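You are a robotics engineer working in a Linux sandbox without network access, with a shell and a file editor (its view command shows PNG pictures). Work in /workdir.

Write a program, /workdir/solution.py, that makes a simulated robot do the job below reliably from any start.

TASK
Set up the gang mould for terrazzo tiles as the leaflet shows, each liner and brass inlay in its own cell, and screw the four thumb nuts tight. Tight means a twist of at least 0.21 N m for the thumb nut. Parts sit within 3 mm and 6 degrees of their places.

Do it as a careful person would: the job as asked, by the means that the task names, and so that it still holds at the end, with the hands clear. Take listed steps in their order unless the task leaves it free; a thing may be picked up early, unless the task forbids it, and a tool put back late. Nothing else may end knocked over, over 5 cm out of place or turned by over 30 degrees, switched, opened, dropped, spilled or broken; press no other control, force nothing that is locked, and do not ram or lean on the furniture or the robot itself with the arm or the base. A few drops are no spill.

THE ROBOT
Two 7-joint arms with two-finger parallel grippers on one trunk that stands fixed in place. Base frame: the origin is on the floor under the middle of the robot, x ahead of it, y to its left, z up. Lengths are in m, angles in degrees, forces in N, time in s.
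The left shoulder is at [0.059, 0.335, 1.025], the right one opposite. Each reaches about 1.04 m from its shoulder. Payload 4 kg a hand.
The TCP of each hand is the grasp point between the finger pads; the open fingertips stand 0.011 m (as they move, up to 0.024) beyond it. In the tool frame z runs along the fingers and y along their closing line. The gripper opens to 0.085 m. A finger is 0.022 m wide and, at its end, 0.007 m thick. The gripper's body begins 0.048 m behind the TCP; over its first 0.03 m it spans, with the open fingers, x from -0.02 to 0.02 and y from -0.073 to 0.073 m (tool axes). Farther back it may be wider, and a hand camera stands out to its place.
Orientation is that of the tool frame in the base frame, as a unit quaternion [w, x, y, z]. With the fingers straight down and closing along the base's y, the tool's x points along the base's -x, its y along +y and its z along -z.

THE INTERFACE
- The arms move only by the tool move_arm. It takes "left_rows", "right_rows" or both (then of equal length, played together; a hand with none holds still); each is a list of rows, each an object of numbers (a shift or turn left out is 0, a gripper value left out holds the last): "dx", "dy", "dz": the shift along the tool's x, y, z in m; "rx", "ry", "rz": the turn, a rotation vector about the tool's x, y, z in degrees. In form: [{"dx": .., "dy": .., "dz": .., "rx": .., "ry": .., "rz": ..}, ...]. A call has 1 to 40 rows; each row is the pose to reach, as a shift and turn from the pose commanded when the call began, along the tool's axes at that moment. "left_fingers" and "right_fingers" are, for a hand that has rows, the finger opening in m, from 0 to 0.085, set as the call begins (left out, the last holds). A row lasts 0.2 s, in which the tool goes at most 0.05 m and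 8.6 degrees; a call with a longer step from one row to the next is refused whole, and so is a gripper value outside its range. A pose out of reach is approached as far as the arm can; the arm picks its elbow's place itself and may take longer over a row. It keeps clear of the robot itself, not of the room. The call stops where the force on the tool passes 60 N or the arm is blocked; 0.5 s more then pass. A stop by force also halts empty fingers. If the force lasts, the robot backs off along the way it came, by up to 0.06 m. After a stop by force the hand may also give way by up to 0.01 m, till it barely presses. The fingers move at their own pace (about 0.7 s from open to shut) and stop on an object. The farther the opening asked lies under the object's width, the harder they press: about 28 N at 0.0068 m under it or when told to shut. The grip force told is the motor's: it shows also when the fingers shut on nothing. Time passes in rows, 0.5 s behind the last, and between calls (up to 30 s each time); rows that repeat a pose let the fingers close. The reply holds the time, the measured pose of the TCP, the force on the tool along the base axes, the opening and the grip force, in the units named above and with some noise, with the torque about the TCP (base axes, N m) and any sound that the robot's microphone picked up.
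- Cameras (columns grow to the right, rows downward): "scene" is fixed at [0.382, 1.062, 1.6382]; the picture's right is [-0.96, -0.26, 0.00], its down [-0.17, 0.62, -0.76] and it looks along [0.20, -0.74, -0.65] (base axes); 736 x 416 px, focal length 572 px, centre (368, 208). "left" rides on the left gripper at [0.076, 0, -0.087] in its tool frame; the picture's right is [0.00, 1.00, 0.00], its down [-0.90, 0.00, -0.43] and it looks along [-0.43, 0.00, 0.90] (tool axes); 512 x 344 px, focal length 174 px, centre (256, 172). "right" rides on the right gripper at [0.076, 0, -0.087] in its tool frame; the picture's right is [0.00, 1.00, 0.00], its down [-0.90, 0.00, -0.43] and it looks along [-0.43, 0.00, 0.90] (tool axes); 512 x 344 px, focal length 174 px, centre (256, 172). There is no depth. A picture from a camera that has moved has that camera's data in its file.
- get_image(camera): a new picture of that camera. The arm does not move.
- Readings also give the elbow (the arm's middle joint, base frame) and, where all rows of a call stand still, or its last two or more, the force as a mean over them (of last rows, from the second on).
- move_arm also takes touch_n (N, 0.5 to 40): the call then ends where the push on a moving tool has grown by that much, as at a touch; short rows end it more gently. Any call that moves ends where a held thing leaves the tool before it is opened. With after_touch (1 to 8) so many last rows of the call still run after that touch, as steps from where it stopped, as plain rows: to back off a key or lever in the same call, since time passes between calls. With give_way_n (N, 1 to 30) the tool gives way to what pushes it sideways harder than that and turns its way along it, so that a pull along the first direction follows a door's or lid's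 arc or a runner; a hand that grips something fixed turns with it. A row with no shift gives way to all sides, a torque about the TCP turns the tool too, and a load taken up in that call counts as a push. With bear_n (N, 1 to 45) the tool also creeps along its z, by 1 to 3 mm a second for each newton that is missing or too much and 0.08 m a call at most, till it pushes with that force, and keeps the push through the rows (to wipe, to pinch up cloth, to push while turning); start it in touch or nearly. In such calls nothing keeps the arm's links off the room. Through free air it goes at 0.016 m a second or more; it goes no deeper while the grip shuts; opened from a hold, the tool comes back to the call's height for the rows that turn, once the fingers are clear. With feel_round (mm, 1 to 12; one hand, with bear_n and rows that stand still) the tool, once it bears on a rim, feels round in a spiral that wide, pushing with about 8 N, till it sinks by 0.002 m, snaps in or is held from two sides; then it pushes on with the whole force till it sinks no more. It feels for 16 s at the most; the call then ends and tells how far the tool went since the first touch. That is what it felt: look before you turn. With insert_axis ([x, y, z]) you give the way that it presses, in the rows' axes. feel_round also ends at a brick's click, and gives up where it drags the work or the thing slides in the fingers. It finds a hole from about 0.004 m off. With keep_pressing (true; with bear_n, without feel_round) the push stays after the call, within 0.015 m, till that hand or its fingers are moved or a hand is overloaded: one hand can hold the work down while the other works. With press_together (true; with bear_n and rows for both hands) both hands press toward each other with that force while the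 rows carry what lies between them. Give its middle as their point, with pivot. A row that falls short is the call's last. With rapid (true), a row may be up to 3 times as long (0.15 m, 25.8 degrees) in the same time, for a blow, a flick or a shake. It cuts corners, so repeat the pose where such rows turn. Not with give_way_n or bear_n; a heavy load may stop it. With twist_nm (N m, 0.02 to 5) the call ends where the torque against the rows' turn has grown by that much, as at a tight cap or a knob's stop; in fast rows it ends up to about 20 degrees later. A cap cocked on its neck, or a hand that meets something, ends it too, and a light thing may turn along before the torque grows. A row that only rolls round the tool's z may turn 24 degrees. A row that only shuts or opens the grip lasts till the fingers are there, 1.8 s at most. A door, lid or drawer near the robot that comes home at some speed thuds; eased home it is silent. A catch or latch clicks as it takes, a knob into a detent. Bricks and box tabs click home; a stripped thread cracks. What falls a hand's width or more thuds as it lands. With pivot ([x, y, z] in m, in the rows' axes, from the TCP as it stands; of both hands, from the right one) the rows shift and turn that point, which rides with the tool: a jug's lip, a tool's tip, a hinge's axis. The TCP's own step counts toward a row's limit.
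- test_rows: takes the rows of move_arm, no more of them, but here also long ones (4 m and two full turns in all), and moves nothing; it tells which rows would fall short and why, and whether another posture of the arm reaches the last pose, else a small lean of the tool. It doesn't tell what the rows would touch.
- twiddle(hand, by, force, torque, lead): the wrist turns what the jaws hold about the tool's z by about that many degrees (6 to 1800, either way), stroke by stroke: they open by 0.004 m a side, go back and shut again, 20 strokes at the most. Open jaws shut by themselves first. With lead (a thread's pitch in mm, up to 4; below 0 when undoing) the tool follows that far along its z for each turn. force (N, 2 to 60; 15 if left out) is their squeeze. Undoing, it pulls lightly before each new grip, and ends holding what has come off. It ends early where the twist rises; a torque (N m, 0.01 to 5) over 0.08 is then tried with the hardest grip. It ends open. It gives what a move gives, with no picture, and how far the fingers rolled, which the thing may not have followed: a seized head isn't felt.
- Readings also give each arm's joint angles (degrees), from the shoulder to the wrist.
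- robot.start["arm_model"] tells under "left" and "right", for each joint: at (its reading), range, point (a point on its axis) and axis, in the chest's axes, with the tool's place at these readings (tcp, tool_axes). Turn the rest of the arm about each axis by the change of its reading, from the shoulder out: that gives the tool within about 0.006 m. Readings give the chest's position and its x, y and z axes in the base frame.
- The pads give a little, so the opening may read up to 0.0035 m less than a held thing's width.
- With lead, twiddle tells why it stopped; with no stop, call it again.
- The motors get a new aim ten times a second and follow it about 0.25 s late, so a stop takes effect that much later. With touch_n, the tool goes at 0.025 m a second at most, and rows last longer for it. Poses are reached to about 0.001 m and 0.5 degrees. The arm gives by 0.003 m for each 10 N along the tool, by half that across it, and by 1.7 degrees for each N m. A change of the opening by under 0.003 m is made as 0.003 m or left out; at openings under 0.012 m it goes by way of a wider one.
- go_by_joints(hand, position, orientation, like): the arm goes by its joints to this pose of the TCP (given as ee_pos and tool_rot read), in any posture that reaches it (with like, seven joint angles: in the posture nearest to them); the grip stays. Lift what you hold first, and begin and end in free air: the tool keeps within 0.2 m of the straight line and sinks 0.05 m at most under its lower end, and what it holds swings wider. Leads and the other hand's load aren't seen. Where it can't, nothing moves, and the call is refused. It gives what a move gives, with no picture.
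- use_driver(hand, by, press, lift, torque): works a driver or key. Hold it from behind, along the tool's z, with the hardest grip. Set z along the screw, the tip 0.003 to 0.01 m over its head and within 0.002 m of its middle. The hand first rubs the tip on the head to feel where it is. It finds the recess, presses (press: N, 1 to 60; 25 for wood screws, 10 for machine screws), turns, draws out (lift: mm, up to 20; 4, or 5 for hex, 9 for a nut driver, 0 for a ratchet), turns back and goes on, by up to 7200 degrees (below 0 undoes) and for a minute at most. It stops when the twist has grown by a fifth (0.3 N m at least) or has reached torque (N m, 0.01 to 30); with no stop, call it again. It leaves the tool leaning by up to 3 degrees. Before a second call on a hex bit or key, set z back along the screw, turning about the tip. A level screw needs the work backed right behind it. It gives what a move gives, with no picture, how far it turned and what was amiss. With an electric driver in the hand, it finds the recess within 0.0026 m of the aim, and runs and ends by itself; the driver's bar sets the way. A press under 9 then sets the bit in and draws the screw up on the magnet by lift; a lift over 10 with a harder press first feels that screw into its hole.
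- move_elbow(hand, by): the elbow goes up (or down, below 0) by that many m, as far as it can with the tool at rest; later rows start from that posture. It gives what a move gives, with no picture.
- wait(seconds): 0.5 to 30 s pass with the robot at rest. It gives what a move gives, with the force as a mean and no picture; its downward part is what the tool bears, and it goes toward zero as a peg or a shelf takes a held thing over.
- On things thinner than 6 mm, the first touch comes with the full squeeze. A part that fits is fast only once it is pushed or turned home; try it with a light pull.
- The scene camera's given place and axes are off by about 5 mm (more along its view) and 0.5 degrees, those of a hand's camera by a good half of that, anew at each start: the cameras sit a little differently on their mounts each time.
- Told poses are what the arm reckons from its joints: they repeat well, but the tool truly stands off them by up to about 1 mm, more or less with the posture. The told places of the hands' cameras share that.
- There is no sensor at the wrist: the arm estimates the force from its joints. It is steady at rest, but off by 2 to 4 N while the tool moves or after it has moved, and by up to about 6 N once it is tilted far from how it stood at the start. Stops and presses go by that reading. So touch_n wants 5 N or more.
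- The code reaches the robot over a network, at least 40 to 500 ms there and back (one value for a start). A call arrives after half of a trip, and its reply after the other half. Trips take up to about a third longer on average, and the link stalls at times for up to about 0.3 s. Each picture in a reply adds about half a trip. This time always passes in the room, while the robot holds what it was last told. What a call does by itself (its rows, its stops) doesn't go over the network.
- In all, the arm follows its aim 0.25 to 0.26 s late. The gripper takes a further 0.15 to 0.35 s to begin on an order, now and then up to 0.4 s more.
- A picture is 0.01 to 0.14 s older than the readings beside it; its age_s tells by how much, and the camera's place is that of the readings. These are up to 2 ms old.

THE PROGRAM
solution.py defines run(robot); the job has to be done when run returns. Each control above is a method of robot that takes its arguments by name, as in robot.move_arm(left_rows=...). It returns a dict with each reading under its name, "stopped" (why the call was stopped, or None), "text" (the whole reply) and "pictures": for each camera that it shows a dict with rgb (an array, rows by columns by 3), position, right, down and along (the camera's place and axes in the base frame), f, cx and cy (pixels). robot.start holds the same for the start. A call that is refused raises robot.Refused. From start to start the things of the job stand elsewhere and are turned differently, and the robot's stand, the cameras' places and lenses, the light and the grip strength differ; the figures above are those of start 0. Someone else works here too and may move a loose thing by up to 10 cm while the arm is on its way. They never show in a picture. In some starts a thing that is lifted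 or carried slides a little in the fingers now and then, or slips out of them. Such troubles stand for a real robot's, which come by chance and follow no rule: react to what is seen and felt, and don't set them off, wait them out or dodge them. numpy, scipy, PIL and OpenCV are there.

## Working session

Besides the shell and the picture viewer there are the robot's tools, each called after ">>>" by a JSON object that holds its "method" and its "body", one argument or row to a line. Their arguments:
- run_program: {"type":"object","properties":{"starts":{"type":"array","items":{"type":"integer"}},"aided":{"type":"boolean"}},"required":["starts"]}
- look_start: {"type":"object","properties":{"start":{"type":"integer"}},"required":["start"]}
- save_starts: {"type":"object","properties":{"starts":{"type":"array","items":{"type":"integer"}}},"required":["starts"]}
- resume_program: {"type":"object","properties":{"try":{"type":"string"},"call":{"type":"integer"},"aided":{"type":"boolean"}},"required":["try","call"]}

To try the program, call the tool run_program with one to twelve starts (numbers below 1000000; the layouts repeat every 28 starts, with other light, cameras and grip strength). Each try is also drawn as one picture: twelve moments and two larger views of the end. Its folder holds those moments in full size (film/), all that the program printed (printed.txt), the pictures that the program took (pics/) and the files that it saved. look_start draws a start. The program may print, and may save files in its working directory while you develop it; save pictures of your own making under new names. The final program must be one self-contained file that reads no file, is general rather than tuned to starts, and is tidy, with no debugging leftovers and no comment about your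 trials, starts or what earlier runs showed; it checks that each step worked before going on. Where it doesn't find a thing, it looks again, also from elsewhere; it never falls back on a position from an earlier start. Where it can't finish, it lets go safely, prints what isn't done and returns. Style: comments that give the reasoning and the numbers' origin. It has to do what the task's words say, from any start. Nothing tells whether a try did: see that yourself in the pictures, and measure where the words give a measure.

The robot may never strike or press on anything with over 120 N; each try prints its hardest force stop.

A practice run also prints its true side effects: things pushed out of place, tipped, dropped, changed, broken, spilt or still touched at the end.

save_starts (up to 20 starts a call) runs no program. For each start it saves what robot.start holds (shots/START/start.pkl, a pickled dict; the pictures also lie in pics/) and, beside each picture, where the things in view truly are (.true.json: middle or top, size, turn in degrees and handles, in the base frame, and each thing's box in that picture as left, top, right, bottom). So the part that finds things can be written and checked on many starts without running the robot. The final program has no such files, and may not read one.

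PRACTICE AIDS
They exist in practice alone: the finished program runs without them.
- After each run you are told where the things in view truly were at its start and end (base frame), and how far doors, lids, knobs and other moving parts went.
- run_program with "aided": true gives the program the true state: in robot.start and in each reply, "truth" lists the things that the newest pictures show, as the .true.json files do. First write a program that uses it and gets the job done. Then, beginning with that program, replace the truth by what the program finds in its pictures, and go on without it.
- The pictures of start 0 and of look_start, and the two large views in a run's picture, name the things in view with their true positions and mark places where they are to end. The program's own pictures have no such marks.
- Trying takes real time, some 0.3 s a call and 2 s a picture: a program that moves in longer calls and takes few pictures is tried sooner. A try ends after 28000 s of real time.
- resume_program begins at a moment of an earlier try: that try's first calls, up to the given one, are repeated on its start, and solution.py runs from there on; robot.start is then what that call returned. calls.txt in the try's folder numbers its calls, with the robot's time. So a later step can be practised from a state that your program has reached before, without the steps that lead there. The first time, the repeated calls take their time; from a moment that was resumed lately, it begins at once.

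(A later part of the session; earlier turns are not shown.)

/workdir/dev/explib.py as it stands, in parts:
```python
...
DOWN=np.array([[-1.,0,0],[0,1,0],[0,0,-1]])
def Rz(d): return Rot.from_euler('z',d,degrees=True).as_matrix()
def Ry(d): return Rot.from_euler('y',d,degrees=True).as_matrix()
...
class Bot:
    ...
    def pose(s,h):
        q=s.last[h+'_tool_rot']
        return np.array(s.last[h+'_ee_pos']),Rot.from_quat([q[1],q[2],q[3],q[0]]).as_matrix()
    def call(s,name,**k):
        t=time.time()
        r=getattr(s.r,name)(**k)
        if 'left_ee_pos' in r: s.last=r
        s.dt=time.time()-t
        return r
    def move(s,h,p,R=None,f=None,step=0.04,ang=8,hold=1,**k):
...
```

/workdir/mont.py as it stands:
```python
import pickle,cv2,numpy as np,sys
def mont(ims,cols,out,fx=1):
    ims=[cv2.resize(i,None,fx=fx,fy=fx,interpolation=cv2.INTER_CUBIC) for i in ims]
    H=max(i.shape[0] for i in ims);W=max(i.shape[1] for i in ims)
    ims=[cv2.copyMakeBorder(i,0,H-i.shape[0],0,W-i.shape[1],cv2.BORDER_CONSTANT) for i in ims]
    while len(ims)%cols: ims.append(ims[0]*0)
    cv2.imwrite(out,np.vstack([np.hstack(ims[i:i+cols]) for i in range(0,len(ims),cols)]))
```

```bash
cd /workdir; d=$(ls -d runs/*_start0 | tail -1); cut -c1-230 $d/printed.txt | sed 's/None \[\] //; s/move left//' | head -n -12
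```

```text
move right [ 0.45 -0.45  1.  ] err mm [ 0.1 -0.3 -0.1] deg [ 0.23  0.   -0.11] F [-1.8, -0.6, -0.5] w 0.0853 J [-65.0, 42.9, -86.3, 94.5, 42.9, 84.0, 154.5] t 1.9 0.8
 [0.6  0.12 0.93] err mm [-0.4  0.  -0.9] deg [ 0.    0.32 -0.16] F [0.2, 1.0, 1.6] w 0.0853 J [12.7, 43.5, -17.3, 65.7, 12.2, 72.8, 61.0] t 5.5 1.44
 [0.6  0.12 0.93] err mm [ 0.4 -0.2  1.3] deg [-0.   -0.46  0.11] F [-0.7, -0.3, 0.7] w 0.0853 J [23.3, 41.5, 4.1, 66.8, -2.7, 71.4, -19.4] t 9.0 1.71
 [0.74 0.05 0.86] err mm [ 0.   0.  -0.9] deg [-0.04  0.19  0.23] F [-0.5, -0.2, 0.0] w 0.0853 J [29.4, 55.4, 8.8, 55.9, 1.6, 51.1, -26.6] t 11.1 0.79
(array([ 0. ,  0. , -0.9]), array([-0.04,  0.19,  0.23]), array([0.7818, 0.05  , 0.9674]), array([ 4.8e-03, -1.0e+00,  4.0e-04]))
(array([-0.1,  0.1, -0.6]), array([-0.15,  0.08,  0.21]), array([0.7818, 0.0501, 0.9673]), array([ 4.8e-03, -1.0e+00,  3.0e-04]))
 [0.74 0.05 0.86] err mm [ 0.   0.2 -0.5] deg [-0.07  0.08 -0.25] F [-0.1, 0.5, 0.7] w 0.0853 J [29.2, 55.3, 8.5, 56.1, 1.6, 50.8, -26.0] t 15.6 0.59
 [0.74 0.05 0.86] err mm [-0.1  0.2  0.6] deg [-0.06  0.08  0.34] F [0.1, 0.5, 0.3] w 0.0853 J [29.4, 55.3, 8.8, 55.9, 1.6, 51.1, -26.6] t 17.0 0.52
 [0.74 0.05 0.86] err mm [ 0.4 -0.3 -0.4] deg [ 0.36 -0.15 -0.05] F [-0.3, 0.0, 0.4] w 0.0853 J [29.7, 55.3, 9.0, 56.1, 1.9, 50.8, -26.6] t 18.2 0.74
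 [0.7403 0.05   0.86  ] err mm [0.1 0.2 0.9] deg [-0.09  0.08 -0.13] F [-0.3, -0.6, -0.3] w 0.0853 J [29.3, 55.2, 8.6, 56.0, 1.6, 51.0, -26.2] t 19.5 0.5
 [0.7406 0.05   0.86  ] err mm [-0.2  0.  -0.4] deg [-0.09  0.08 -0.13] F [-0.1, -1.2, 0.1] w 0.0853 J [29.3, 55.3, 8.6, 56.0, 1.6, 50.9, -26.2] t 20.8 0.5
 [0.7409 0.05   0.86  ] err mm [-0.5  0.  -0.2] deg [-0.09  0.08 -0.13] F [0.0, -1.1, 0.1] w 0.0853 J [29.3, 55.3, 8.6, 56.0, 1.6, 50.9, -26.2] t 22.2 0.51
 [0.7412 0.05   0.86  ] err mm [ 0.2  0.2 -0.1] deg [ 0.05 -0.39  0.36] F [0.4, -1.0, 0.4] w 0.0853 J [29.7, 55.2, 9.1, 56.4, 1.8, 50.4, -26.9] t 23.5 0.8
 [0.7415 0.05   0.86  ] err mm [ 0.4  0.  -0.1] deg [-0.09  0.19 -0.13] F [-0.1, -0.5, -0.5] w 0.0853 J [29.2, 55.5, 8.6, 55.5, 1.6, 51.2, -26.1] t 25.0 0.54
 [0.7418 0.05   0.86  ] err mm [0.3 0.  0.1] deg [-0.09  0.08 -0.13] F [-0.1, -0.6, -0.5] w 0.0853 J [29.2, 55.5, 8.6, 55.5, 1.6, 51.2, -26.1] t 26.3 0.49
 [0.7418 0.05   0.855 ] err mm [-0.4  0.  -0.1] deg [ 0.6  -0.17 -0.13] F [0.0, 0.3, 1.6] w 0.0853 J [29.8, 55.8, 9.1, 56.1, 2.0, 50.4, -26.6] t 28.0 0.63
 [0.7418 0.05   0.85  ] err mm [-0.3 -0.1  0.2] deg [-0.06  0.08  0.34] F [1.1, 0.3, 1.9] w 0.0853 J [29.4, 56.1, 8.8, 56.0, 1.5, 50.2, -26.8] t 29.7 0.86
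 [0.7418 0.05   0.845 ] err mm [-0.2 -0.4 -0.4] deg [-0.09  0.19 -0.13] F [0.9, -0.7, 1.7] w 0.0853 J [29.3, 56.5, 8.6, 56.5, 1.6, 49.3, -26.4] t 31.4 0.61
 [0.7418 0.05   0.84  ] err mm [0.6 0.6 0.2] deg [-0.09  0.08 -0.13] F [0.0, -0.6, 0.2] w 0.0853 J [29.1, 56.8, 8.6, 56.6, 1.6, 48.8, -26.3] t 33.1 0.68
 [ 0.74 -0.03  0.84] err mm [-0.2 -0.4 -0.2] deg [ 0.13 -0.33  0.16] F [-0.4, 0.7, 1.3] w 0.0853 J [31.3, 60.5, 5.7, 48.5, -1.7, 51.2, -28.7] t 35.0 0.89
 [0.74 0.06 0.84] err mm [0.6 0.1 0.4] deg [-0.3  -0.12 -0.21] F [-1.4, -1.0, -1.1] w 0.0853 J [14.6, 55.9, -16.3, 61.0, 19.5, 45.1, 57.1] t 39.1 1.43
 [0.74 0.06 0.85] err mm [-0.5 -0.1 -0.3] deg [0.13 0.18 0.41] F [-0.6, -0.7, -0.4] w 0.0853 J [11.5, 60.7, -29.3, 50.6, 30.8, 59.6, 113.3] t 42.5 1.28
 [0.76 0.   0.84] err mm [-0.3 -0.3 -0.5] deg [-0.26 -0.26 -0.08] F [-0.3, 0.7, 0.9] w 0.0853 J [24.5, 55.6, -4.3, 64.5, 12.8, 30.4, 24.8] t 46.7 1.46
 [0.76 0.06 0.84] err mm [-0.4  0.   0.5] deg [ 0.28  0.27 -0.17] F [-0.5, -2.2, 0.1] w 0.0853 J [26.3, 52.5, 10.1, 71.0, -14.6, 27.9, -30.9] t 50.4 1.23
 [0.72 0.02 0.84] err mm [ 0.6  0.  -0.4] deg [-0.16  0.24  0.15] F [0.0, 1.1, 1.0] w 0.0853 J [39.2, 53.7, 27.3, 70.1, -32.0, 37.5, -85.3] t 54.0 1.14
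 [0.75 0.08 0.83] err mm [ 0.  -0.3  0.9] deg [ 0.25 -0.31 -0.04] F [-1.6, 0.5, 0.4] w 0.0853 J [22.9, 52.9, 6.0, 69.3, -8.1, 32.9, -14.3] t 58.0 1.4
 [0.7704 0.0254 0.8293] err mm [0.4 0.1 0.2] deg [-0.    0.18 -0.06] F [1.2, 0.7, 1.4] w 0.0853 J [33.7, 60.7, 16.4, 52.8, -4.0, 45.3, -27.0] t 60.0 0.65
 [0.7704 0.0254 0.8293] err mm [0.5 0.2 0.4] deg [-0.    0.18 -0.06] F [1.4, 0.8, 2.0] w 0.0853 J [33.7, 60.7, 16.4, 52.9, -4.0, 45.2, -27.0] t 61.3 0.63
 [0.7704 0.0254 0.7793] err mm [-0.1 -0.1 -0.9] deg [ 0.   -0.29 -0.06] F [-1.4, 1.8, 1.6] w 0.0853 J [34.2, 64.3, 16.5, 55.3, -4.0, 39.0, -28.1] t 65.6 1.25
 [0.7704 0.0254 0.7793] err mm [0.  0.  1.4] deg [ 0.09 -0.18  0.08] F [0.0, 1.6, 2.5] w 0.066 J [34.2, 64.2, 16.5, 55.0, -4.1, 39.4, -28.1] t 68.0 1.1
time_s: 68.0
left_ee_pos: [0.7704, 0.0254, 0.7807]
left_tool_rot: [0.001, 0.976, 0.009, 0.218]
left_force: [0.0, 1.6, 2.5]
left_mean force: [-0.92, 1.96, 2.11]
left_ft_torque: [0.19, -0.37, -0.12]
left_gripper_width: 0.066
left_gripper_force: 28.1
left_joint angles: [34.2, 64.2, 16.5, 55.0, -4.1, 39.4, -28.1]
left_elbow: [0.3769, 0.1223, 1.2059]
right_ee_pos: [0.4502, -0.45, 0.9999]
right_tool_rot: [0.0, 0.001, 1.0, 0.001]
right_force: [-2.0, -1.3, -0.4]
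right_mean force: [-1.93, -1.35, -0.36]
right_ft_torque: [0.14, -0.29, 0.08]
right_gripper_width: 0.0853
right_gripper_force: 0.0
right_joint angles: [-64.9, 42.9, -86.2, 94.5, 42.9, 84.0, 154.5]
right_elbow: [0.169, -0.5901, 1.338]
left joints allow a turn about the tool's z of: [230.0, -170.0]
chest position: [0.0002, -0.0, 1.0249]
chest axes: [[1.0, 0.0, 0.0], [0.0, 1.0, 0.0], [0.0, 0.0, 1.0]]
 [0.7624 0.0254 0.7793] err mm [ 6.7 -0.2  0.9] deg [-0.24 -0.54  0.  ] F [12.5, -0.5, 1.3] w 0.066 J [34.3, 63.7, 16.5, 56.3, -4.0, 38.2, -28.2] t 71.4 0.95
[{'name': 'gang mould base', 'centre': [0.754, 0.025, 0.767], 'size': [0.28, 0.15, 0.055], 'yaw': -89.0, 'tilt': 0, 'foot_top_z': [0.74, 0.795]}]
 [0.7544 0.0254 0.7793] err mm [-4.2 -0.2 -1. ] deg [-0.    0.63 -0.06] stopped in row 7 (left hand): the held thing left the tool; the commanded pose is now the measured one [] F [-1.0, 1.1, -0.7] w 0.048 J [35.2, 62.2, 
[{'name': 'gang mould base', 'centre': [0.753, 0.025, 0.767], 'size': [0.28, 0.15, 0.055], 'yaw': -89.0, 'tilt': 0, 'foot_top_z': [0.74, 0.795]}]
 [0.7464 0.0254 0.7793] err mm [ 0.5  0.1 -0.1] deg [ 0.14  0.04 -0.15] F [0.1, 1.0, -0.4] w 0.0 J [35.9, 61.6, 16.8, 61.5, -3.8, 36.1, -28.8] t 74.9 0.47
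```

```bash
cd /workdir; python3 - <<'E'
import sys; sys.path.insert(0,'/workdir')
from mont import *
L=pickle.load(open('/workdir/runs/005_start0/log.pkl','rb'))
print([(i,l['tag']) for i,l in enumerate(L)])
sc=L[11]['pic']['rgb'][60:260,200:500,::-1]
mont([L[i]['pic']['rgb'][...,::-1] for i in (2,3,5,9,10)]+[cv2.resize(sc,(512,344),interpolation=cv2.INTER_CUBIC)],3,'/workdir/v/a.png',1.2)
E
```

```text
[(0, 'cal'), (1, 'cal'), (2, 'base'), (3, 'base'), (4, 'base'), (5, 'base'), (6, 'base'), (7, 'base'), (8, 'base'), (9, 'base'), (10, 'grip'), (11, ''), (12, 'grip'), (13, 'base'), (14, '')]
```

View /workdir/v/a.png

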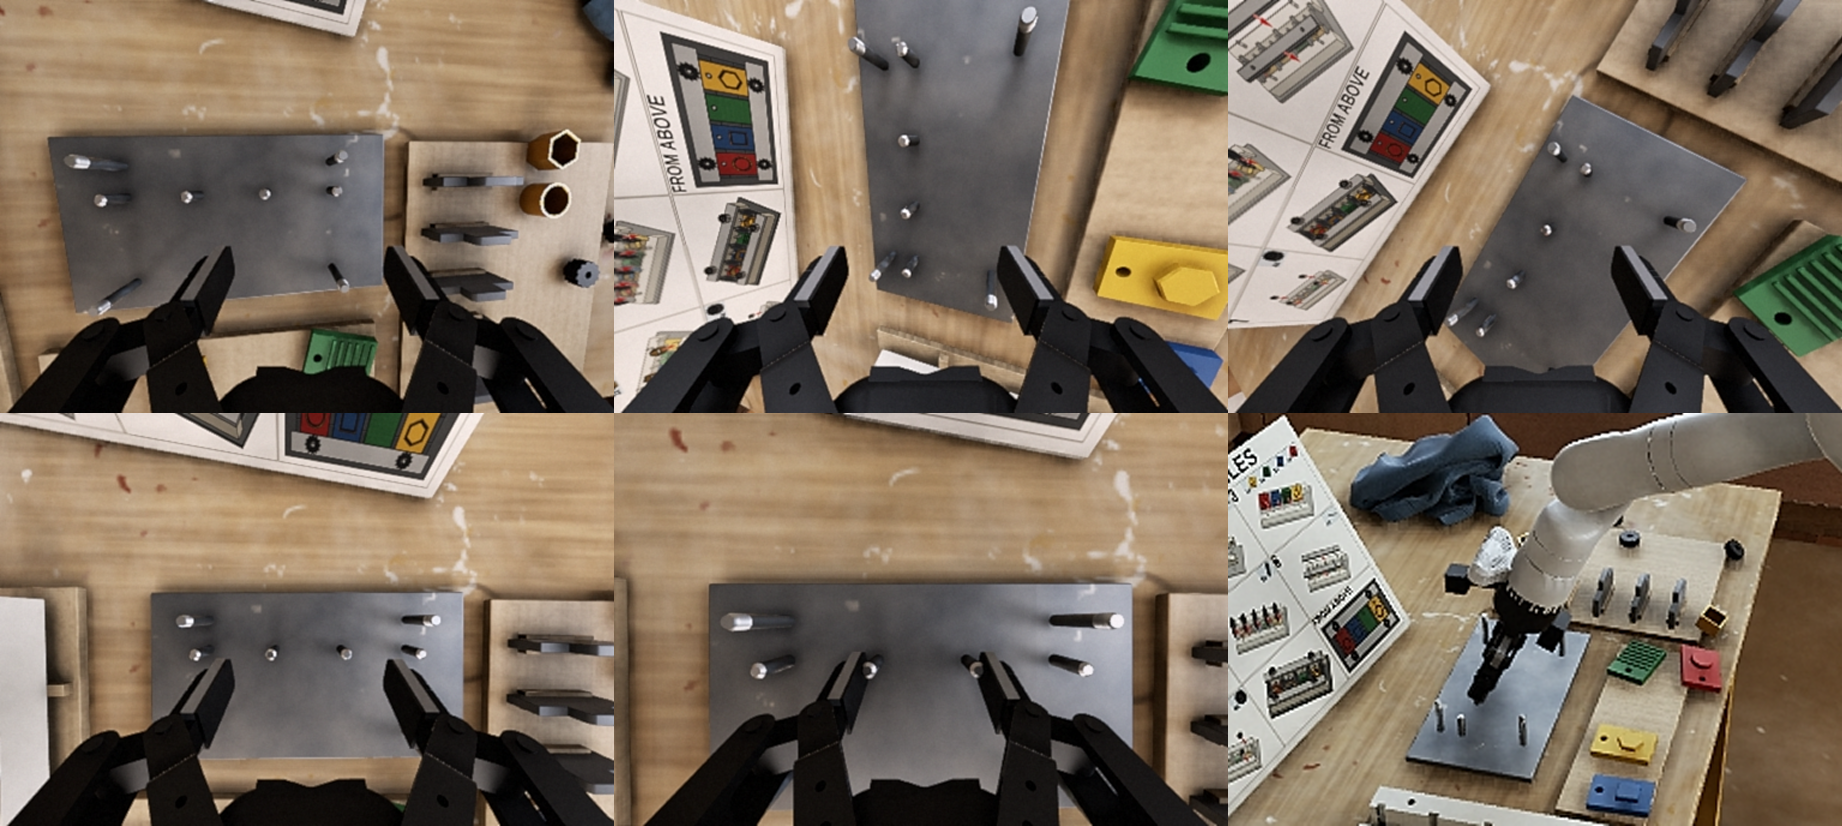

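```bash
cd /workdir; cat > dev/e3.py <<'E'
def run(robot):
    b=Bot(robot)
    b.move('right',[0.45,-0.45,1.0],DOWN)
    h='left'
    b.move(h,[0.6,0.12,0.93],Rz(90)@DOWN)
    R=Rz(90)@Ry(20)@DOWN
    p=np.array([0.74,0.1,0.87])
    b.move(h,p,R)
    rng=np.random.default_rng(0)
    def rows(V): return [dict(zip(('dx','dy','dz','rx','ry','rz'),map(float,v))) for v in V]
    def rep(tag,E):
        E=np.array(E); print(tag,'mean',np.round(E.mean(0),2),'sd',np.round(E.std(0),2))
    def err():
        p1,R1=b.pose(h); return np.r_[(p1-p)*1000,Rot.from_matrix(R1@R.T).as_rotvec(degrees=True)]
    def trial(tag,tail,n=6):
        E=[]
        for i in range(n):
            v=rng.uniform(-1,1,6)*[.015,.015,.015,4,4,4]
            b.call('move_arm',left_rows=rows([v,v]+tail)); E.append(err())
        rep(tag,E)
    z=np.zeros(6)
    trial('plain',[z,z])
    up=np.r_[R.T@[0,0,0.02],0,0,0]
    trial('above',[up,up,up/2,z,z])
    w=np.array([.002,.002,.002,.6,.6,.6])
    trial('wig',[z,z]+[w*(-1)**i*(1-i/12) for i in range(12)]+[z])
    trial('wig2',[z,z]+[w*(-1)**(i//2)*(1-(i//2)/7) for i in range(14)]+[z])
    def lis(i,n): return w*(1-i/n)*np.sin(i*np.array([2.0,2.4,1.7,2.2,1.9,2.6])+np.arange(6))
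    trial('lis',[z,z]+[lis(i,16) for i in range(16)]+[z])
    trial('lis rot',[z,z]+[lis(i,16)*[0,0,0,1,1,1] for i in range(16)]+[z])
    for k in (0,1,5):
        out=[]
        for s in [1]*8+[-1]*8:
            v=np.zeros(6); v[k]=s*(0.00025 if k<3 else 0.1)
            b.call('move_arm',left_rows=rows([v])); p1,R1=b.pose(h)
            out.append(np.round((R.T@(p1-p)*1000)[k] if k<3 else Rot.from_matrix(R.T@R1).as_rotvec(degrees=True)[k-3],2))
        print(k,np.array(out))
E
cat dev/explib.py dev/e3.py > solution.py
```

```text
(no output)
```

>>> {"method": "run_program", "body": {
  "starts": [0]
}}

```text
start 0: the program ran to its end; ended at 204 s after 87 calls; force stops 0; side effects: none; picture: runs/006_start0/film.png
truly, at the start (base frame, m): gang mould base middle [0.754, 0.025, 0.767], turned -89.0 degrees; slotted side middle [0.689, 0.262, 0.771], turned 2.0 degrees; clamp strap middle [0.684, 0.434, 0.761], turned 2.0 degrees; slotted side middle [0.688, 0.319, 0.771], turned 2.0 degrees; clamp strap middle [0.686, 0.377, 0.761], turned 2.0 degrees; divider middle [0.585, -0.195, 0.77], turned -90.0 degrees; divider middle [0.635, -0.195, 0.77], turned -90.0 degrees; divider middle [0.685, -0.195, 0.77], turned -90.0 degrees; divider middle [0.735, -0.195, 0.77], turned -90.0 degrees; divider middle [0.785, -0.195, 0.77], turned -90.0 degrees; round inlay middle [0.765, -0.284, 0.758], turned -90.0 degrees; red liner middle [0.531, -0.081, 0.755], turned 14.0 degrees; square inlay middle [0.536, -0.179, 0.755], turned -13.0 degrees; blue liner middle [0.574, 0.166, 0.756], turned -86.0 degrees; green liner middle [0.61, -0.07, 0.755], turned -14.0 degrees; hexagon inlay middle [0.814, -0.287, 0.758], turned -91.0 degrees
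truly, at the end (base frame, m): gang mould base middle [0.754, 0.025, 0.767], turned -89.0 degrees; slotted side middle [0.689, 0.262, 0.771], turned 2.0 degrees; clamp strap middle [0.684, 0.434, 0.761], turned 2.0 degrees; slotted side middle [0.688, 0.319, 0.771], turned 2.0 degrees; clamp strap middle [0.686, 0.377, 0.761], turned 2.0 degrees; divider middle [0.585, -0.195, 0.77], turned -90.0 degrees; divider middle [0.635, -0.195, 0.77], turned -90.0 degrees; divider middle [0.685, -0.195, 0.77], turned -90.0 degrees; divider middle [0.735, -0.195, 0.77], turned -90.0 degrees; divider middle [0.785, -0.195, 0.77], turned -90.0 degrees; round inlay middle [0.765, -0.284, 0.758], turned -90.0 degrees; red liner middle [0.531, -0.081, 0.755], turned 14.0 degrees; square inlay middle [0.536, -0.179, 0.755], turned -13.0 degrees; blue liner middle [0.574, 0.166, 0.756], turned -86.0 degrees; green liner middle [0.61, -0.07, 0.755], turned -14.0 degrees; hexagon inlay middle [0.814, -0.287, 0.758], turned -91.0 degrees
move right [ 0.45 -0.45  1.  ] err mm [ 0.1 -0.3 -0.1] deg [ 0.23  0.   -0.11] None [] F [-1.8, -0.6, -0.5] w 0.0853 J [-65.0, 42.9, -86.3, 94.5, 42.9, 84.0, 154.5] t 1.9 0.85
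move left [0.6  0.12 0.93] err mm [-0.4  0.  -0.9] deg [ 0.    0.32 -0.16] None [] F [0.2, 1.0, 1.6] w 0.0853 J [12.7, 43.5, -17.3, 65.7, 12.2, 72.8, 61.0] t 5.5 1.59
move left [0.74 0.1  0.87] err mm [0.6 0.9 1.3] deg [-0.03 -0.33 -0.02] None [] F [-2.5, 0.1, 0.6] w 0.0853 J [4.3, 66.0, -24.3, 33.6, 2.9, 77.1, 75.9] t 7.4 1.02
plain mean [ 0.82  0.57  1.85 -0.06 -0.32  0.18] sd [0.33 0.48 0.41 0.09 0.11 0.06]
above mean [ 0.82  0.6   1.8  -0.06 -0.26  0.21] sd [0.18 0.24 0.25 0.08 0.1  0.06]
wig mean [ 0.75  0.45  1.88  0.06 -0.32  0.29] sd [0.19 0.13 0.19 0.11 0.11 0.07]
wig2 mean [ 0.78  0.32  1.8   0.01 -0.46  0.12] sd [0.29 0.18 0.15 0.13 0.08 0.11]
lis mean [ 1.02  0.58  1.68  0.05 -0.32  0.21] sd [0.21 0.2  0.25 0.15 0.1  0.1 ]
lis rot mean [ 0.88  0.53  1.83 -0.02 -0.27  0.27] sd [0.3  0.17 0.2  0.09 0.06 0.04]
0 [0.17 0.17 0.27 0.17 0.72 0.75 2.04 1.82 1.82 1.82 0.47 0.69 0.69 0.69
 0.69 0.69]
1 [-0.3 -0.3 -0.3 -0.3 -0.3  0.6  0.3  0.3  0.3  0.4  0.3  0.3 -0.5 -0.4
 -0.4 -0.4]
5 [-0.18 -0.18  0.28  0.28  0.28  0.28  0.28  0.79  0.79  0.79  0.79  0.34
  0.34  0.34  0.34  0.34]
```

```bash
cd /workdir; mkdir -p src; cat > src/10_geometry.py <<'E'
import itertools

import cv2
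import numpy as np
from scipy.spatial import ConvexHull
from scipy.spatial.transform import Rotation

MM = 0.001
DEG = np.pi / 180
X, Y, Z = np.eye(3)


# ---------------------------------------------------------------------------
# Poses (4 x 4 matrices)
# ---------------------------------------------------------------------------

def shift(x=0.0, y=0.0, z=0.0):
    pose = np.eye(4)
    pose[:3, 3] = x, y, z
    return pose


def turn(axis, degrees):
    pose = np.eye(4)
    pose[:3, :3] = Rotation.from_rotvec(np.asarray(axis, float) * degrees * DEG).as_matrix()
    return pose


def flat(x, y, z, yaw):
    return shift(x, y, z) @ turn(Z, yaw)


def inv(pose):
    out = np.eye(4)
    out[:3, :3] = pose[:3, :3].T
    out[:3, 3] = -pose[:3, :3].T @ pose[:3, 3]
    return out


def apply(pose, points):
    return np.asarray(points, float) @ pose[:3, :3].T + pose[:3, 3]


def from_step(step):
    """The pose for a step: a shift in m and a rotation vector in radians."""
    pose = shift(*step[:3])
    pose[:3, :3] = Rotation.from_rotvec(step[3:]).as_matrix()
    return pose


def to_step(pose):
    return np.r_[pose[:3, 3], Rotation.from_matrix(pose[:3, :3]).as_rotvec()]


def apart(a, b):
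    """Distance in m and angle in degrees between two poses."""
    step = to_step(inv(a) @ b)
    return np.linalg.norm(step[:3]), np.linalg.norm(step[3:]) / DEG


def yaw_of(pose):
    return np.arctan2(pose[1, 0] - pose[0, 1], pose[0, 0] + pose[1, 1]) / DEG


def tilt_of(pose):
    return np.arccos(np.clip(pose[2, 2], -1, 1)) / DEG


def levelled(pose):
    return flat(*pose[:3, 3], yaw_of(pose))


def raised(pose, height):
    return shift(z=height) @ pose


def wrap(degrees, period=360.0):
    return (degrees + period / 2) % period - period / 2


def unit(v):
    return v / np.maximum(np.linalg.norm(v, axis=-1, keepdims=True), 1e-12)


# ---------------------------------------------------------------------------
# Shapes: convex solids (what blocks a view or a finger) and edges (what a
# picture shows)
# ---------------------------------------------------------------------------

class Solid:
    """The convex hull of some points."""

    def __init__(self, corners):
        self.corners = np.asarray(corners, float)
        planes = ConvexHull(self.corners).equations
        planes = planes[np.unique(planes.round(6) + 0.0, axis=0, return_index=True)[1]]
        self.normals, self.offsets = planes[:, :3], planes[:, 3]
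        self.middle = (self.corners.min(0) + self.corners.max(0)) / 2
        self.radius = np.linalg.norm(self.corners - self.middle, axis=1).max()

    def gap(self, points):
        """How far the points are outside (below zero: inside)."""
        return (points @ self.normals.T + self.offsets).max(-1)

    def hides(self, eye, points, grow):
        """Which sight lines from the eye to the points pass through the solid."""
        start = self.normals @ eye + self.offsets - grow
        slope = (points - eye) @ self.normals.T
        at = -start / np.where(np.abs(slope) < 1e-12, 1e-12, slope)
        enters = np.where(slope < 0, at, 0.0).max(1)
        leaves = np.where(slope >= 0, at, 1.0).min(1)
        return enters < np.minimum(leaves, 1.0)


def rectangle(length, width, x=0.0, y=0.0):
    return np.array([(-1, -1), (1, -1), (1, 1), (-1, 1)]) * (length / 2, width / 2) + (x, y)


def polygon(radius, corners=24, x=0.0, y=0.0, first=0.0):
    a = first * DEG + np.arange(corners) * 2 * np.pi / corners
    return radius * np.c_[np.cos(a), np.sin(a)] + (x, y)


def prism(outline, low, high):
    """Corners, in m, of an upright prism given in mm."""
    return np.array([(x, y, z) for x, y in outline for z in (low, high)]) * MM


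class Shape:
    """A part's model. It is described in mm and kept in m."""

    SPACING = 1.5  # mm between edge samples: about two pixels from close by

    def __init__(self):
        self.solids = []
        # per sample: point, direction, the normals of the two faces that meet
        # there, the length that it stands for, and 1 if it shows only as a contour
        self.samples = np.zeros((0, 14))

    def edge(self, a, b, face_a, face_b, contour=False):
        a, b = np.asarray(a, float), np.asarray(b, float)
        length = np.linalg.norm(b - a)
        count = max(1, int(round(length / self.SPACING)))
        points = a + np.outer((np.arange(count) + 0.5) / count, b - a)
        rest = np.r_[unit(b - a), face_a, face_b, length / count * MM, contour]
        self.samples = np.r_[self.samples, np.c_[points * MM, np.tile(rest, (count, 1))]]

    def rim(self, outline, z, face=Z, inward=False):
        """The edge where walls along an anticlockwise outline meet a level face."""
        for a, b in zip(outline, np.roll(outline, -1, 0)):
            wall = unit(np.array([b[1] - a[1], a[0] - b[0], 0.0]))
            self.edge((*a, z), (*b, z), face, -wall if inward else wall)
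        return self

    def walls(self, outline, low, high, smooth=False):
        """The upright edges of a prism; those of a round one show only as its contour."""
        sides = np.roll(outline, -1, 0) - outline
        normals = unit(np.c_[sides[:, 1], -sides[:, 0], np.zeros(len(sides))])
        for i, corner in enumerate(outline):
            self.edge((*corner, low), (*corner, high), normals[i - 1], normals[i], smooth)
        return self

    def solid(self, outline, low, high):
        self.solids.append(Solid(prism(outline, low, high)))
        return self

    def block(self, outline, low, high, smooth=False):
        self.rim(outline, high).rim(outline, low, -Z).walls(outline, low, high, smooth)
        return self.solid(outline, low, high)

    def hole(self, diameter, x, y, z):
        return self.rim(polygon(diameter / 2, 16, x, y), z, inward=True)
E
cat > src/30_vision.py <<'E'


# ---------------------------------------------------------------------------
# Pictures, and fitting a model's edges to them
# ---------------------------------------------------------------------------

class View:
    """One picture of a hand camera, with what is needed to measure in it."""

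    def __init__(self, picture, mount, tool, opening):
        self.rgb = picture["rgb"].astype(np.float32)
        self.focal = picture["f"]
        self.centre = np.array([picture["cx"], picture["cy"]]) - 0.5  # pixel middles
        axes = np.column_stack([picture["right"], picture["down"], picture["along"]])
        self.told = shift(*picture["position"])
        self.told[:3, :3] = Rotation.from_matrix(axes).as_matrix()
        self.camera = self.told @ mount
        self.tool, self.opening = tool, opening
        smooth = cv2.GaussianBlur(self.rgb, (0, 0), 0.6)
        self.slopes = [cv2.Sobel(smooth, cv2.CV_32F, i, 1 - i, scale=1 / 8) for i in (1, 0)]

    @property
    def eye(self):
        return self.camera[:3, 3]

    def project(self, points):
        local = apply(inv(self.camera), points)
        return self.focal * local[..., :2] / np.maximum(local[..., 2:], 1e-4) + self.centre

    def on_level(self, pixels, z):
        """Where the sight lines through these pixels meet the height z."""
        flat_rays = (np.asarray(pixels, float) - self.centre) / self.focal
        rays = np.concatenate([flat_rays, np.ones_like(flat_rays[..., :1])], -1)
        rays = rays @ self.camera[:3, :3].T
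        return self.eye + rays * ((z - self.eye[2]) / np.minimum(rays[..., 2:], -1e-3))

    def inside(self, pixels, margin=2):
        size = np.array(self.rgb.shape[1::-1])
        return ((pixels >= margin) & (pixels <= size - 1 - margin)).all(-1)

    def hidden(self, points, things):
        """Which points lie behind the hand or behind one of the (shape, pose) things."""
        hidden = np.zeros(len(points), bool)
        # The hand's model is coarse, so it is grown; a thing's is shrunk, so that
        # it does not hide its own edges.
        blockers = [(hand_solids(self.opening), self.tool, 1.0 * MM)]
        blockers += [(shape.solids, pose, -0.25 * MM) for shape, pose in things]
        for solids, pose, grow in blockers:
            eye, local = apply(inv(pose), self.eye), apply(inv(pose), points)
            rays = unit(local - eye)
            for solid in solids:
                way = solid.middle - eye
                near = ~hidden & (way @ way - (rays @ way) ** 2 < (solid.radius + 2 * MM) ** 2)
                if near.any():
                    hidden[near] = solid.hides(eye, local[near], grow)
        return hidden

    def edges_of(self, shape, pose, others=()):
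        """The samples of a shape's edges that this picture should show."""
        samples = shape.samples
        sight = unit(apply(inv(pose), self.eye) - samples[:, :3])
        a, b = (samples[:, 6:9] * sight).sum(1), (samples[:, 9:12] * sight).sum(1)
        samples = samples[np.where(samples[:, 13] > 0, a * b < 0, np.maximum(a, b) > 0.03)]
        points = apply(pose, samples[:, :3])
        seen = self.inside(self.project(points), 3)
        seen[seen] = ~self.hidden(points[seen], [(shape, pose), *others])
        return samples[seen]

    def lay(self, samples, pose):
        """Pixel, normal and length in pixels of edge samples."""
        pixels = self.project(apply(pose, samples[:, :3]))
        ahead = self.project(apply(pose, samples[:, :3] + samples[:, 3:6] * samples[:, 12:13]))
        along = ahead - pixels
        return pixels, unit(along)[:, ::-1] * (1, -1), np.linalg.norm(along, axis=1)

    def contrast(self, pixels, normals):
        """The change of colour per pixel across an edge, less that along it."""
        shape = pixels.shape[:-1]
        where = pixels.reshape(shape[0], -1, 2).astype(np.float32)
        dx, dy = (cv2.remap(s, where, None, cv2.INTER_CUBIC).reshape(*shape, 3)
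                  for s in self.slopes)
        nx, ny = normals[..., :1], normals[..., 1:]
        across = np.linalg.norm(dx * nx + dy * ny, axis=-1)
        along = np.linalg.norm(dx * ny - dy * nx, axis=-1)
        return across, along


class Matches:
    """The edges that a picture shows near a model's edges, up to three for each sample."""

    STEP = 0.5      # pixels between the points of a profile
    FAINT = 3.0     # grey levels per pixel: about what grain and wood figure give
    CLEAR = 10.0    # an edge of this contrast counts half

    def __init__(self, view, samples, pose, reach):
        self.view, self.samples = view, samples
        self.pixels, self.normals, length = view.lay(samples, pose)
        self.length = np.minimum(length, 3.0)
        offsets = np.arange(-reach - self.STEP, reach + 1.5 * self.STEP, self.STEP)
        normals = self.normals[:, None]
        across, along = view.contrast(self.pixels[:, None] + normals * offsets[:, None], normals)
        before, here, after = across[:, :-2], across[:, 1:-1], across[:, 2:]
        peak = (here > before) & (here >= after) & (here > self.FAINT)
        peak &= here > 1.5 * along[:, 1:-1]
        where = offsets[1:-1] + self.STEP * 0.5 * (before - after) / np.minimum(
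            before - 2 * here + after, -1e-6)
        strength = np.where(peak, here / (here + self.CLEAR), 0.0)
        best = np.argsort(-strength, axis=1)[:, :3]
        self.strength = np.take_along_axis(strength, best, 1)
        self.offset = np.take_along_axis(np.where(peak, where, 0.0), best, 1)

    def errors(self, pose, scale):
        """Points, their misses in pixels, and weights that fade out beyond the scale."""
        points = apply(pose, self.samples[:, :3])
        moved = ((self.view.project(points) - self.pixels) * self.normals).sum(1)
        miss = moved[:, None] - self.offset
        weight = self.strength * np.exp(-0.5 * (miss / scale) ** 2)
        rows, best = np.arange(len(miss)), weight.argmax(1)
        return points, miss[rows, best], weight[rows, best] * self.length

    def gradient(self, points):
        """How each miss changes as its point moves in the room."""
        local = apply(inv(self.view.camera), points)
        depth = local[:, 2:]
        outward = (self.normals * local[:, :2]).sum(1, keepdims=True) / depth
        return (np.c_[self.normals, -outward] * self.view.focal / depth) @ self.view.camera[:3, :3].T


def lever(points, gradient, frame):
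    """Change of the misses with a small step of the points in the given frame."""
    local, pull = apply(inv(frame), points), gradient @ frame[:3, :3]
    return np.c_[pull, np.cross(local, pull)]


def spread(x, y, z, rx, ry, rz):
    """Standard deviations of a pose along and about its own axes, from mm and degrees."""
    return np.array([x * MM, y * MM, z * MM, rx * DEG, ry * DEG, rz * DEG])


# Neighbouring samples of an edge err together, so a pixel of edge tells far less
# than its own scatter suggests; this weighs the picture against what is known.
PIXEL_NOISE = 1.0


class Fit:
    """A pose with the share of the model's visible edge length that the pictures confirm."""

    def __init__(self, pose, support=0.0, length=0.0):
        self.pose, self.support, self.length = pose, support, length


def fit_shape(shape, start, views, loose, others=(), reaches=(6, 3, 2), expected=None):
    """Fit a pose to the pictures, within the deviations `loose` of the expected one."""
    expected = start if expected is None else expected
    pose, matches = start, []
    for reach in reaches:
        seen = [(view, view.edges_of(shape, pose, others)) for view in views]
        matches = [Matches(view, samples, pose, reach) for view, samples in seen if len(samples)]
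        for scale in np.array([0.6, 0.45, 0.3, 0.3]) * reach:
            normal = np.diag(loose ** -2.0)
            pull = -to_step(inv(expected) @ pose) / loose ** 2
            for match in matches:
                points, miss, weight = match.errors(pose, scale)
                rate = lever(points, match.gradient(points), pose)
                weight = weight / max(PIXEL_NOISE, scale) ** 2
                normal = normal + rate.T @ (rate * weight[:, None])
                pull = pull - rate.T @ (miss * weight)
            pose = pose @ from_step(np.linalg.solve(normal, pull))
    length = sum(match.length.sum() for match in matches)
    support = sum(match.errors(pose, 0.7)[2].sum() for match in matches)
    return Fit(pose, support / max(length, 1.0), length)


def fit_mount(shape, pose, views, loose, mount, others=(), reaches=(8, 5, 3, 2, 2)):
    """Fit a thing's pose together with the camera's true place on its mount."""
    prior = np.r_[loose, spread(3, 3, 3, 0.4, 0.4, 0.4)] ** -2.0  # the mount's stated error
    expected = pose
    for reach in reaches:
        seen = [(view, view.edges_of(shape, pose, others)) for view in views]
        matches = [Matches(view, samples, pose, reach) for view, samples in seen if len(samples)]
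        for scale in np.array([0.6, 0.45, 0.3, 0.3]) * reach:
            normal = np.diag(prior)
            pull = -prior * np.r_[to_step(inv(expected) @ pose), to_step(mount)]
            for match in matches:
                points, miss, weight = match.errors(pose, scale)
                gradient = match.gradient(points)
                rate = np.c_[lever(points, gradient, pose),
                             -lever(points, gradient, match.view.camera)]
                weight = weight / max(PIXEL_NOISE, scale) ** 2
                normal = normal + rate.T @ (rate * weight[:, None])
                pull = pull - rate.T @ (miss * weight)
            step = np.linalg.solve(normal, pull)
            pose, mount = pose @ from_step(step[:6]), mount @ from_step(step[6:])
            for view in views:
                view.camera = view.told @ mount
    return pose, mount
E
cat > src/20_models.py <<'E'


def tip_ahead(opening):
    """How far the fingertips stand beyond the TCP: they swing on 57.5 mm links."""
    sideways = 0.037 - (0.0854 - opening) / 2
    return 0.011 + np.sqrt(0.0575 ** 2 - sideways ** 2) - 0.044


def hand_solids(opening, cache={}):
    key = round(opening / MM * 2) / 2
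    if key not in cache:
        tip, half = tip_ahead(key * MM) / MM, key / 2
        solids = [Solid(prism(rectangle(40, 76), -80, -48)), Solid(prism(polygon(38, 12), -140, -78))]
        for s in (-1, 1):
            solids.append(Solid(prism(rectangle(22, 7, 0, s * (half + 3.5)), tip - 38, tip)))
            pts = [(x, s * (half + y), tip - z) for x in (-11, 11) for y, z in ((3, 17), (7, 17))]
            pts += [(x, s * (half + y), tip - z) for x in (-14, 14) for y, z in ((3, 38), (20, 35), (31, 50), (3, 52))]
            solids.append(Solid(np.array(pts) * MM))
            pts = [(x, s * (half + y), tip - z) for x in (-19.5, 19.5) for y, z in ((1, 44), (31, 48))]
            pts += [(x, s * y, z) for x in (-19.5, 19.5) for y, z in ((7, -78), (max(68, half + 31), -85))]
            solids.append(Solid(np.array(pts) * MM))
        cache[key] = solids
    return cache[key]
E
cat > off.py <<'E'
import pickle,glob,sys
def lib(files=None):
    g={}
    for f in sorted(glob.glob('/workdir/src/*.py')):
        exec(compile(open(f).read(),f,'exec'),g)
    return g
globals().update(lib())
from mont import mont
def toolpose(st,h):
    q=st[h+'_tool_rot']; T=shift(*st[h+'_ee_pos']); T[:3,:3]=Rotation.from_quat([q[1],q[2],q[3],q[0]]).as_matrix(); return T
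def oldview(l,mount=np.eye(4)):
    h=l['cam']; return View(l['pic'],mount,toolpose(l['state'],h),l['state'][h+'_gripper_width'])
def draw(view,things,fx=3,others=(),crop=None,hand=False,pad=15):
    im=cv2.resize(view.rgb[...,::-1].astype(np.uint8),None,fx=fx,fy=fx,interpolation=cv2.INTER_CUBIC)
    allp=[]
    for i,(sh,po) in enumerate(things):
        s=view.edges_of(sh,po,[t for j,t in enumerate(things) if j!=i]+list(others))
        if not len(s): continue
        px=view.project(apply(po,s[:,:3])); allp.append(px)
        for u in (px+.5)*fx-.5: cv2.circle(im,(int(round(u[0]*16)),int(round(u[1]*16))),8 if fx<4 else 14,(255,0,255),-1,cv2.LINE_AA,4)
    if hand:
        for so in hand_solids(view.opening):
            px=view.project(apply(view.tool,so.corners)); hull=cv2.convexHull(np.clip((px+.5)*fx-.5,-5e3,5e3).astype(np.int32))
            cv2.polylines(im,[hull],True,(0,255,0),1)
    if crop and allp:
        a=np.vstack(allp); lo=np.maximum(a.min(0)-pad,0)*fx; hi=(a.max(0)+pad)*fx
        im=im[int(lo[1]):int(hi[1]),int(lo[0]):int(hi[0])]
    return im
def pp(T): 
    return f"[{T[0,3]*1000:.2f} {T[1,3]*1000:.2f} {T[2,3]*1000:.2f}] yaw {yaw_of(T):.2f} tilt {tilt_of(T):.2f}"
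def ps(T):
    s=to_step(T); return str(np.round(np.r_[s[:3]*1000,s[3:]/DEG],2))
def dimfit(make,d0,poses,viewsets,loose,others=(),mountfree=False,mount=np.eye(4),iters=(4,3,2,2,2),sig=2.0):
    """make(dims)->Shape with constant sample count is not guaranteed, so use per-iteration numeric derivative via nearest sample index"""
    from scipy.optimize import least_squares
    names=list(d0); d=np.array([d0[k] for k in names],float); dinit=d.copy(); poses=list(poses); exp=list(poses)
    for reach in iters:
        sh=make(dict(zip(names,d))); D=[]
        for k in range(len(d)):
            for e in (1e-3,-1e-3):
                dd=d.copy(); dd[k]+=e; s2=make(dict(zip(names,dd)))
                if len(s2.samples)==len(sh.samples): break
            D.append((s2.samples[:,:3]-sh.samples[:,:3])/e)
        D=np.stack(D,-1)
        sh.samples=np.c_[sh.samples,np.arange(len(sh.samples))]
        n=len(d)+6*len(poses)+6; A=np.zeros((n,n)); b=np.zeros(n); tot=0;L=0;sq=0
        for i,(po,views) in enumerate(zip(poses,viewsets)):
            sl=slice(len(d)+6*i,len(d)+6*i+6); A[sl,sl]+=np.diag(loose**-2.); b[sl]-=to_step(inv(exp[i])@po)/loose**2
            for v in views:
                s=v.edges_of(sh,po,others)
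                if not len(s): continue
                m=Matches(v,s,po,reach); pts,miss,w=m.errors(po,reach*0.35); g=m.gradient(pts)
                J=np.zeros((len(s),n)); J[:,:len(d)]=np.einsum('ni,nik->nk',g@po[:3,:3],D[s[:,14].astype(int)])
                J[:,sl]=lever(pts,g,po)
                if mountfree: J[:,-6:]=-lever(pts,g,v.camera)
                A+=J.T@(J*w[:,None]); b-=J.T@(miss*w); tot+=w.sum(); L+=m.length.sum(); sq+=(w*miss**2).sum()
        pm=spread(3,3,3,.4,.4,.4)**-2.; A[-6:,-6:]+=np.diag(pm)
        if mountfree: b[-6:]-=pm*to_step(mount)
        A[:len(d),:len(d)]+=np.eye(len(d))/sig**2; b[:len(d)]-=(d-dinit)/sig**2
        x=np.linalg.solve(A,b); d+=x[:len(d)]
        for i in range(len(poses)): poses[i]=poses[i]@from_step(x[len(d)+6*i:len(d)+6*i+6])
        if mountfree:
            mount=mount@from_step(x[-6:])
            for vs in viewsets:
                for v in vs: v.camera=v.told@mount
    sd=np.sqrt(np.diag(np.linalg.inv(A)))[:len(d)]
    print(' '.join(f'{k}={v:.2f}({s:.2f})' for k,v,s in zip(names,d,sd)),'| support %.2f rms %.2f'%(tot/L,np.sqrt(sq/tot)))
    return dict(zip(names,d)),poses,mount
E
cat > t1.py <<'E'
from off import *
L=pickle.load(open('runs/005_start0/log.pkl','rb'))
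V=[oldview(l) for l in L[1:10]]
def base(d):
    s=Shape().block(rectangle(d['L'],d['W']),0,d['T'])
    for x in (-1,1):
        for y in (-1,1): s.block(polygon(d['ds']/2,16,x*d['sx'],y*d['sy']),d['T'],d['hs'],True)
    for x in (-3,-1,1,3): s.block(polygon(d['dp']/2,16,x*d['px'],d['py']),d['T'],d['hp'],True)
    return s
d=dict(L=280,W=150,T=10,ds=8,sx=87,sy=50,hs=55,dp=7.5,px=29,py=24,hp=36)
po,m=fit_mount(base(d),flat(.754,.025,.74,-89),V,spread(5,5,1,.1,.1,3),np.eye(4))
print(pp(po),ps(m))
d,(po,),m=dimfit(base,d,[po],[V],spread(5,5,3,.1,.1,3),mountfree=True,mount=m,iters=(4,4,3,3,2,2,2,2))
print(pp(po),ps(m))
for v in V:
    f=fit_shape(base(d),po,[v],spread(3,3,3,1,1,1)); print(ps(inv(po)@f.pose),round(f.support,2))
pickle.dump(m,open('m0l.pkl','wb'))
mont([draw(V[i],[(base(d),po)],hand=True) for i in (2,7)],1,'v/a.png')
E
python3 t1.py
```

```text
[752.62 24.43 741.63] yaw -88.89 tilt 0.06 [-1.4  -1.43  2.51  0.32  0.16 -0.03]
L=279.12(0.19) W=149.17(0.10) T=3.12(0.44) ds=6.95(0.05) sx=86.80(0.07) sy=50.04(0.05) hs=47.26(0.43) dp=8.14(0.06) px=29.08(0.03) py=24.42(0.05) hp=28.98(0.44) | support 0.56 rms 0.40
[751.93 24.69 750.38] yaw -88.90 tilt 0.07 [-1.24 -1.1   1.24  0.24  0.1   0.04]
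[-0.13  0.49 -0.91  0.69 -0.34 -0.26] 0.5
[ 0.13  0.18  0.29  0.29  0.04 -0.29] 0.48
[-0.05  0.2   0.25  0.09 -0.23  0.04] 0.58
[-0.05 -0.03 -0.23 -0.12 -0.05  0.02] 0.64
[ 0.   -0.18  0.35  0.54 -0.22 -0.01] 0.57
[-0.06 -0.1  -0.44 -0.29 -0.04  0.01] 0.59
[0.04 0.15 0.02 0.18 0.02 0.11] 0.65
[-0.31  0.15 -1.55  0.46 -0.64 -0.04] 0.56
[-0.02 -0.13  0.15 -0.25  0.03 -0.1 ] 0.56
```

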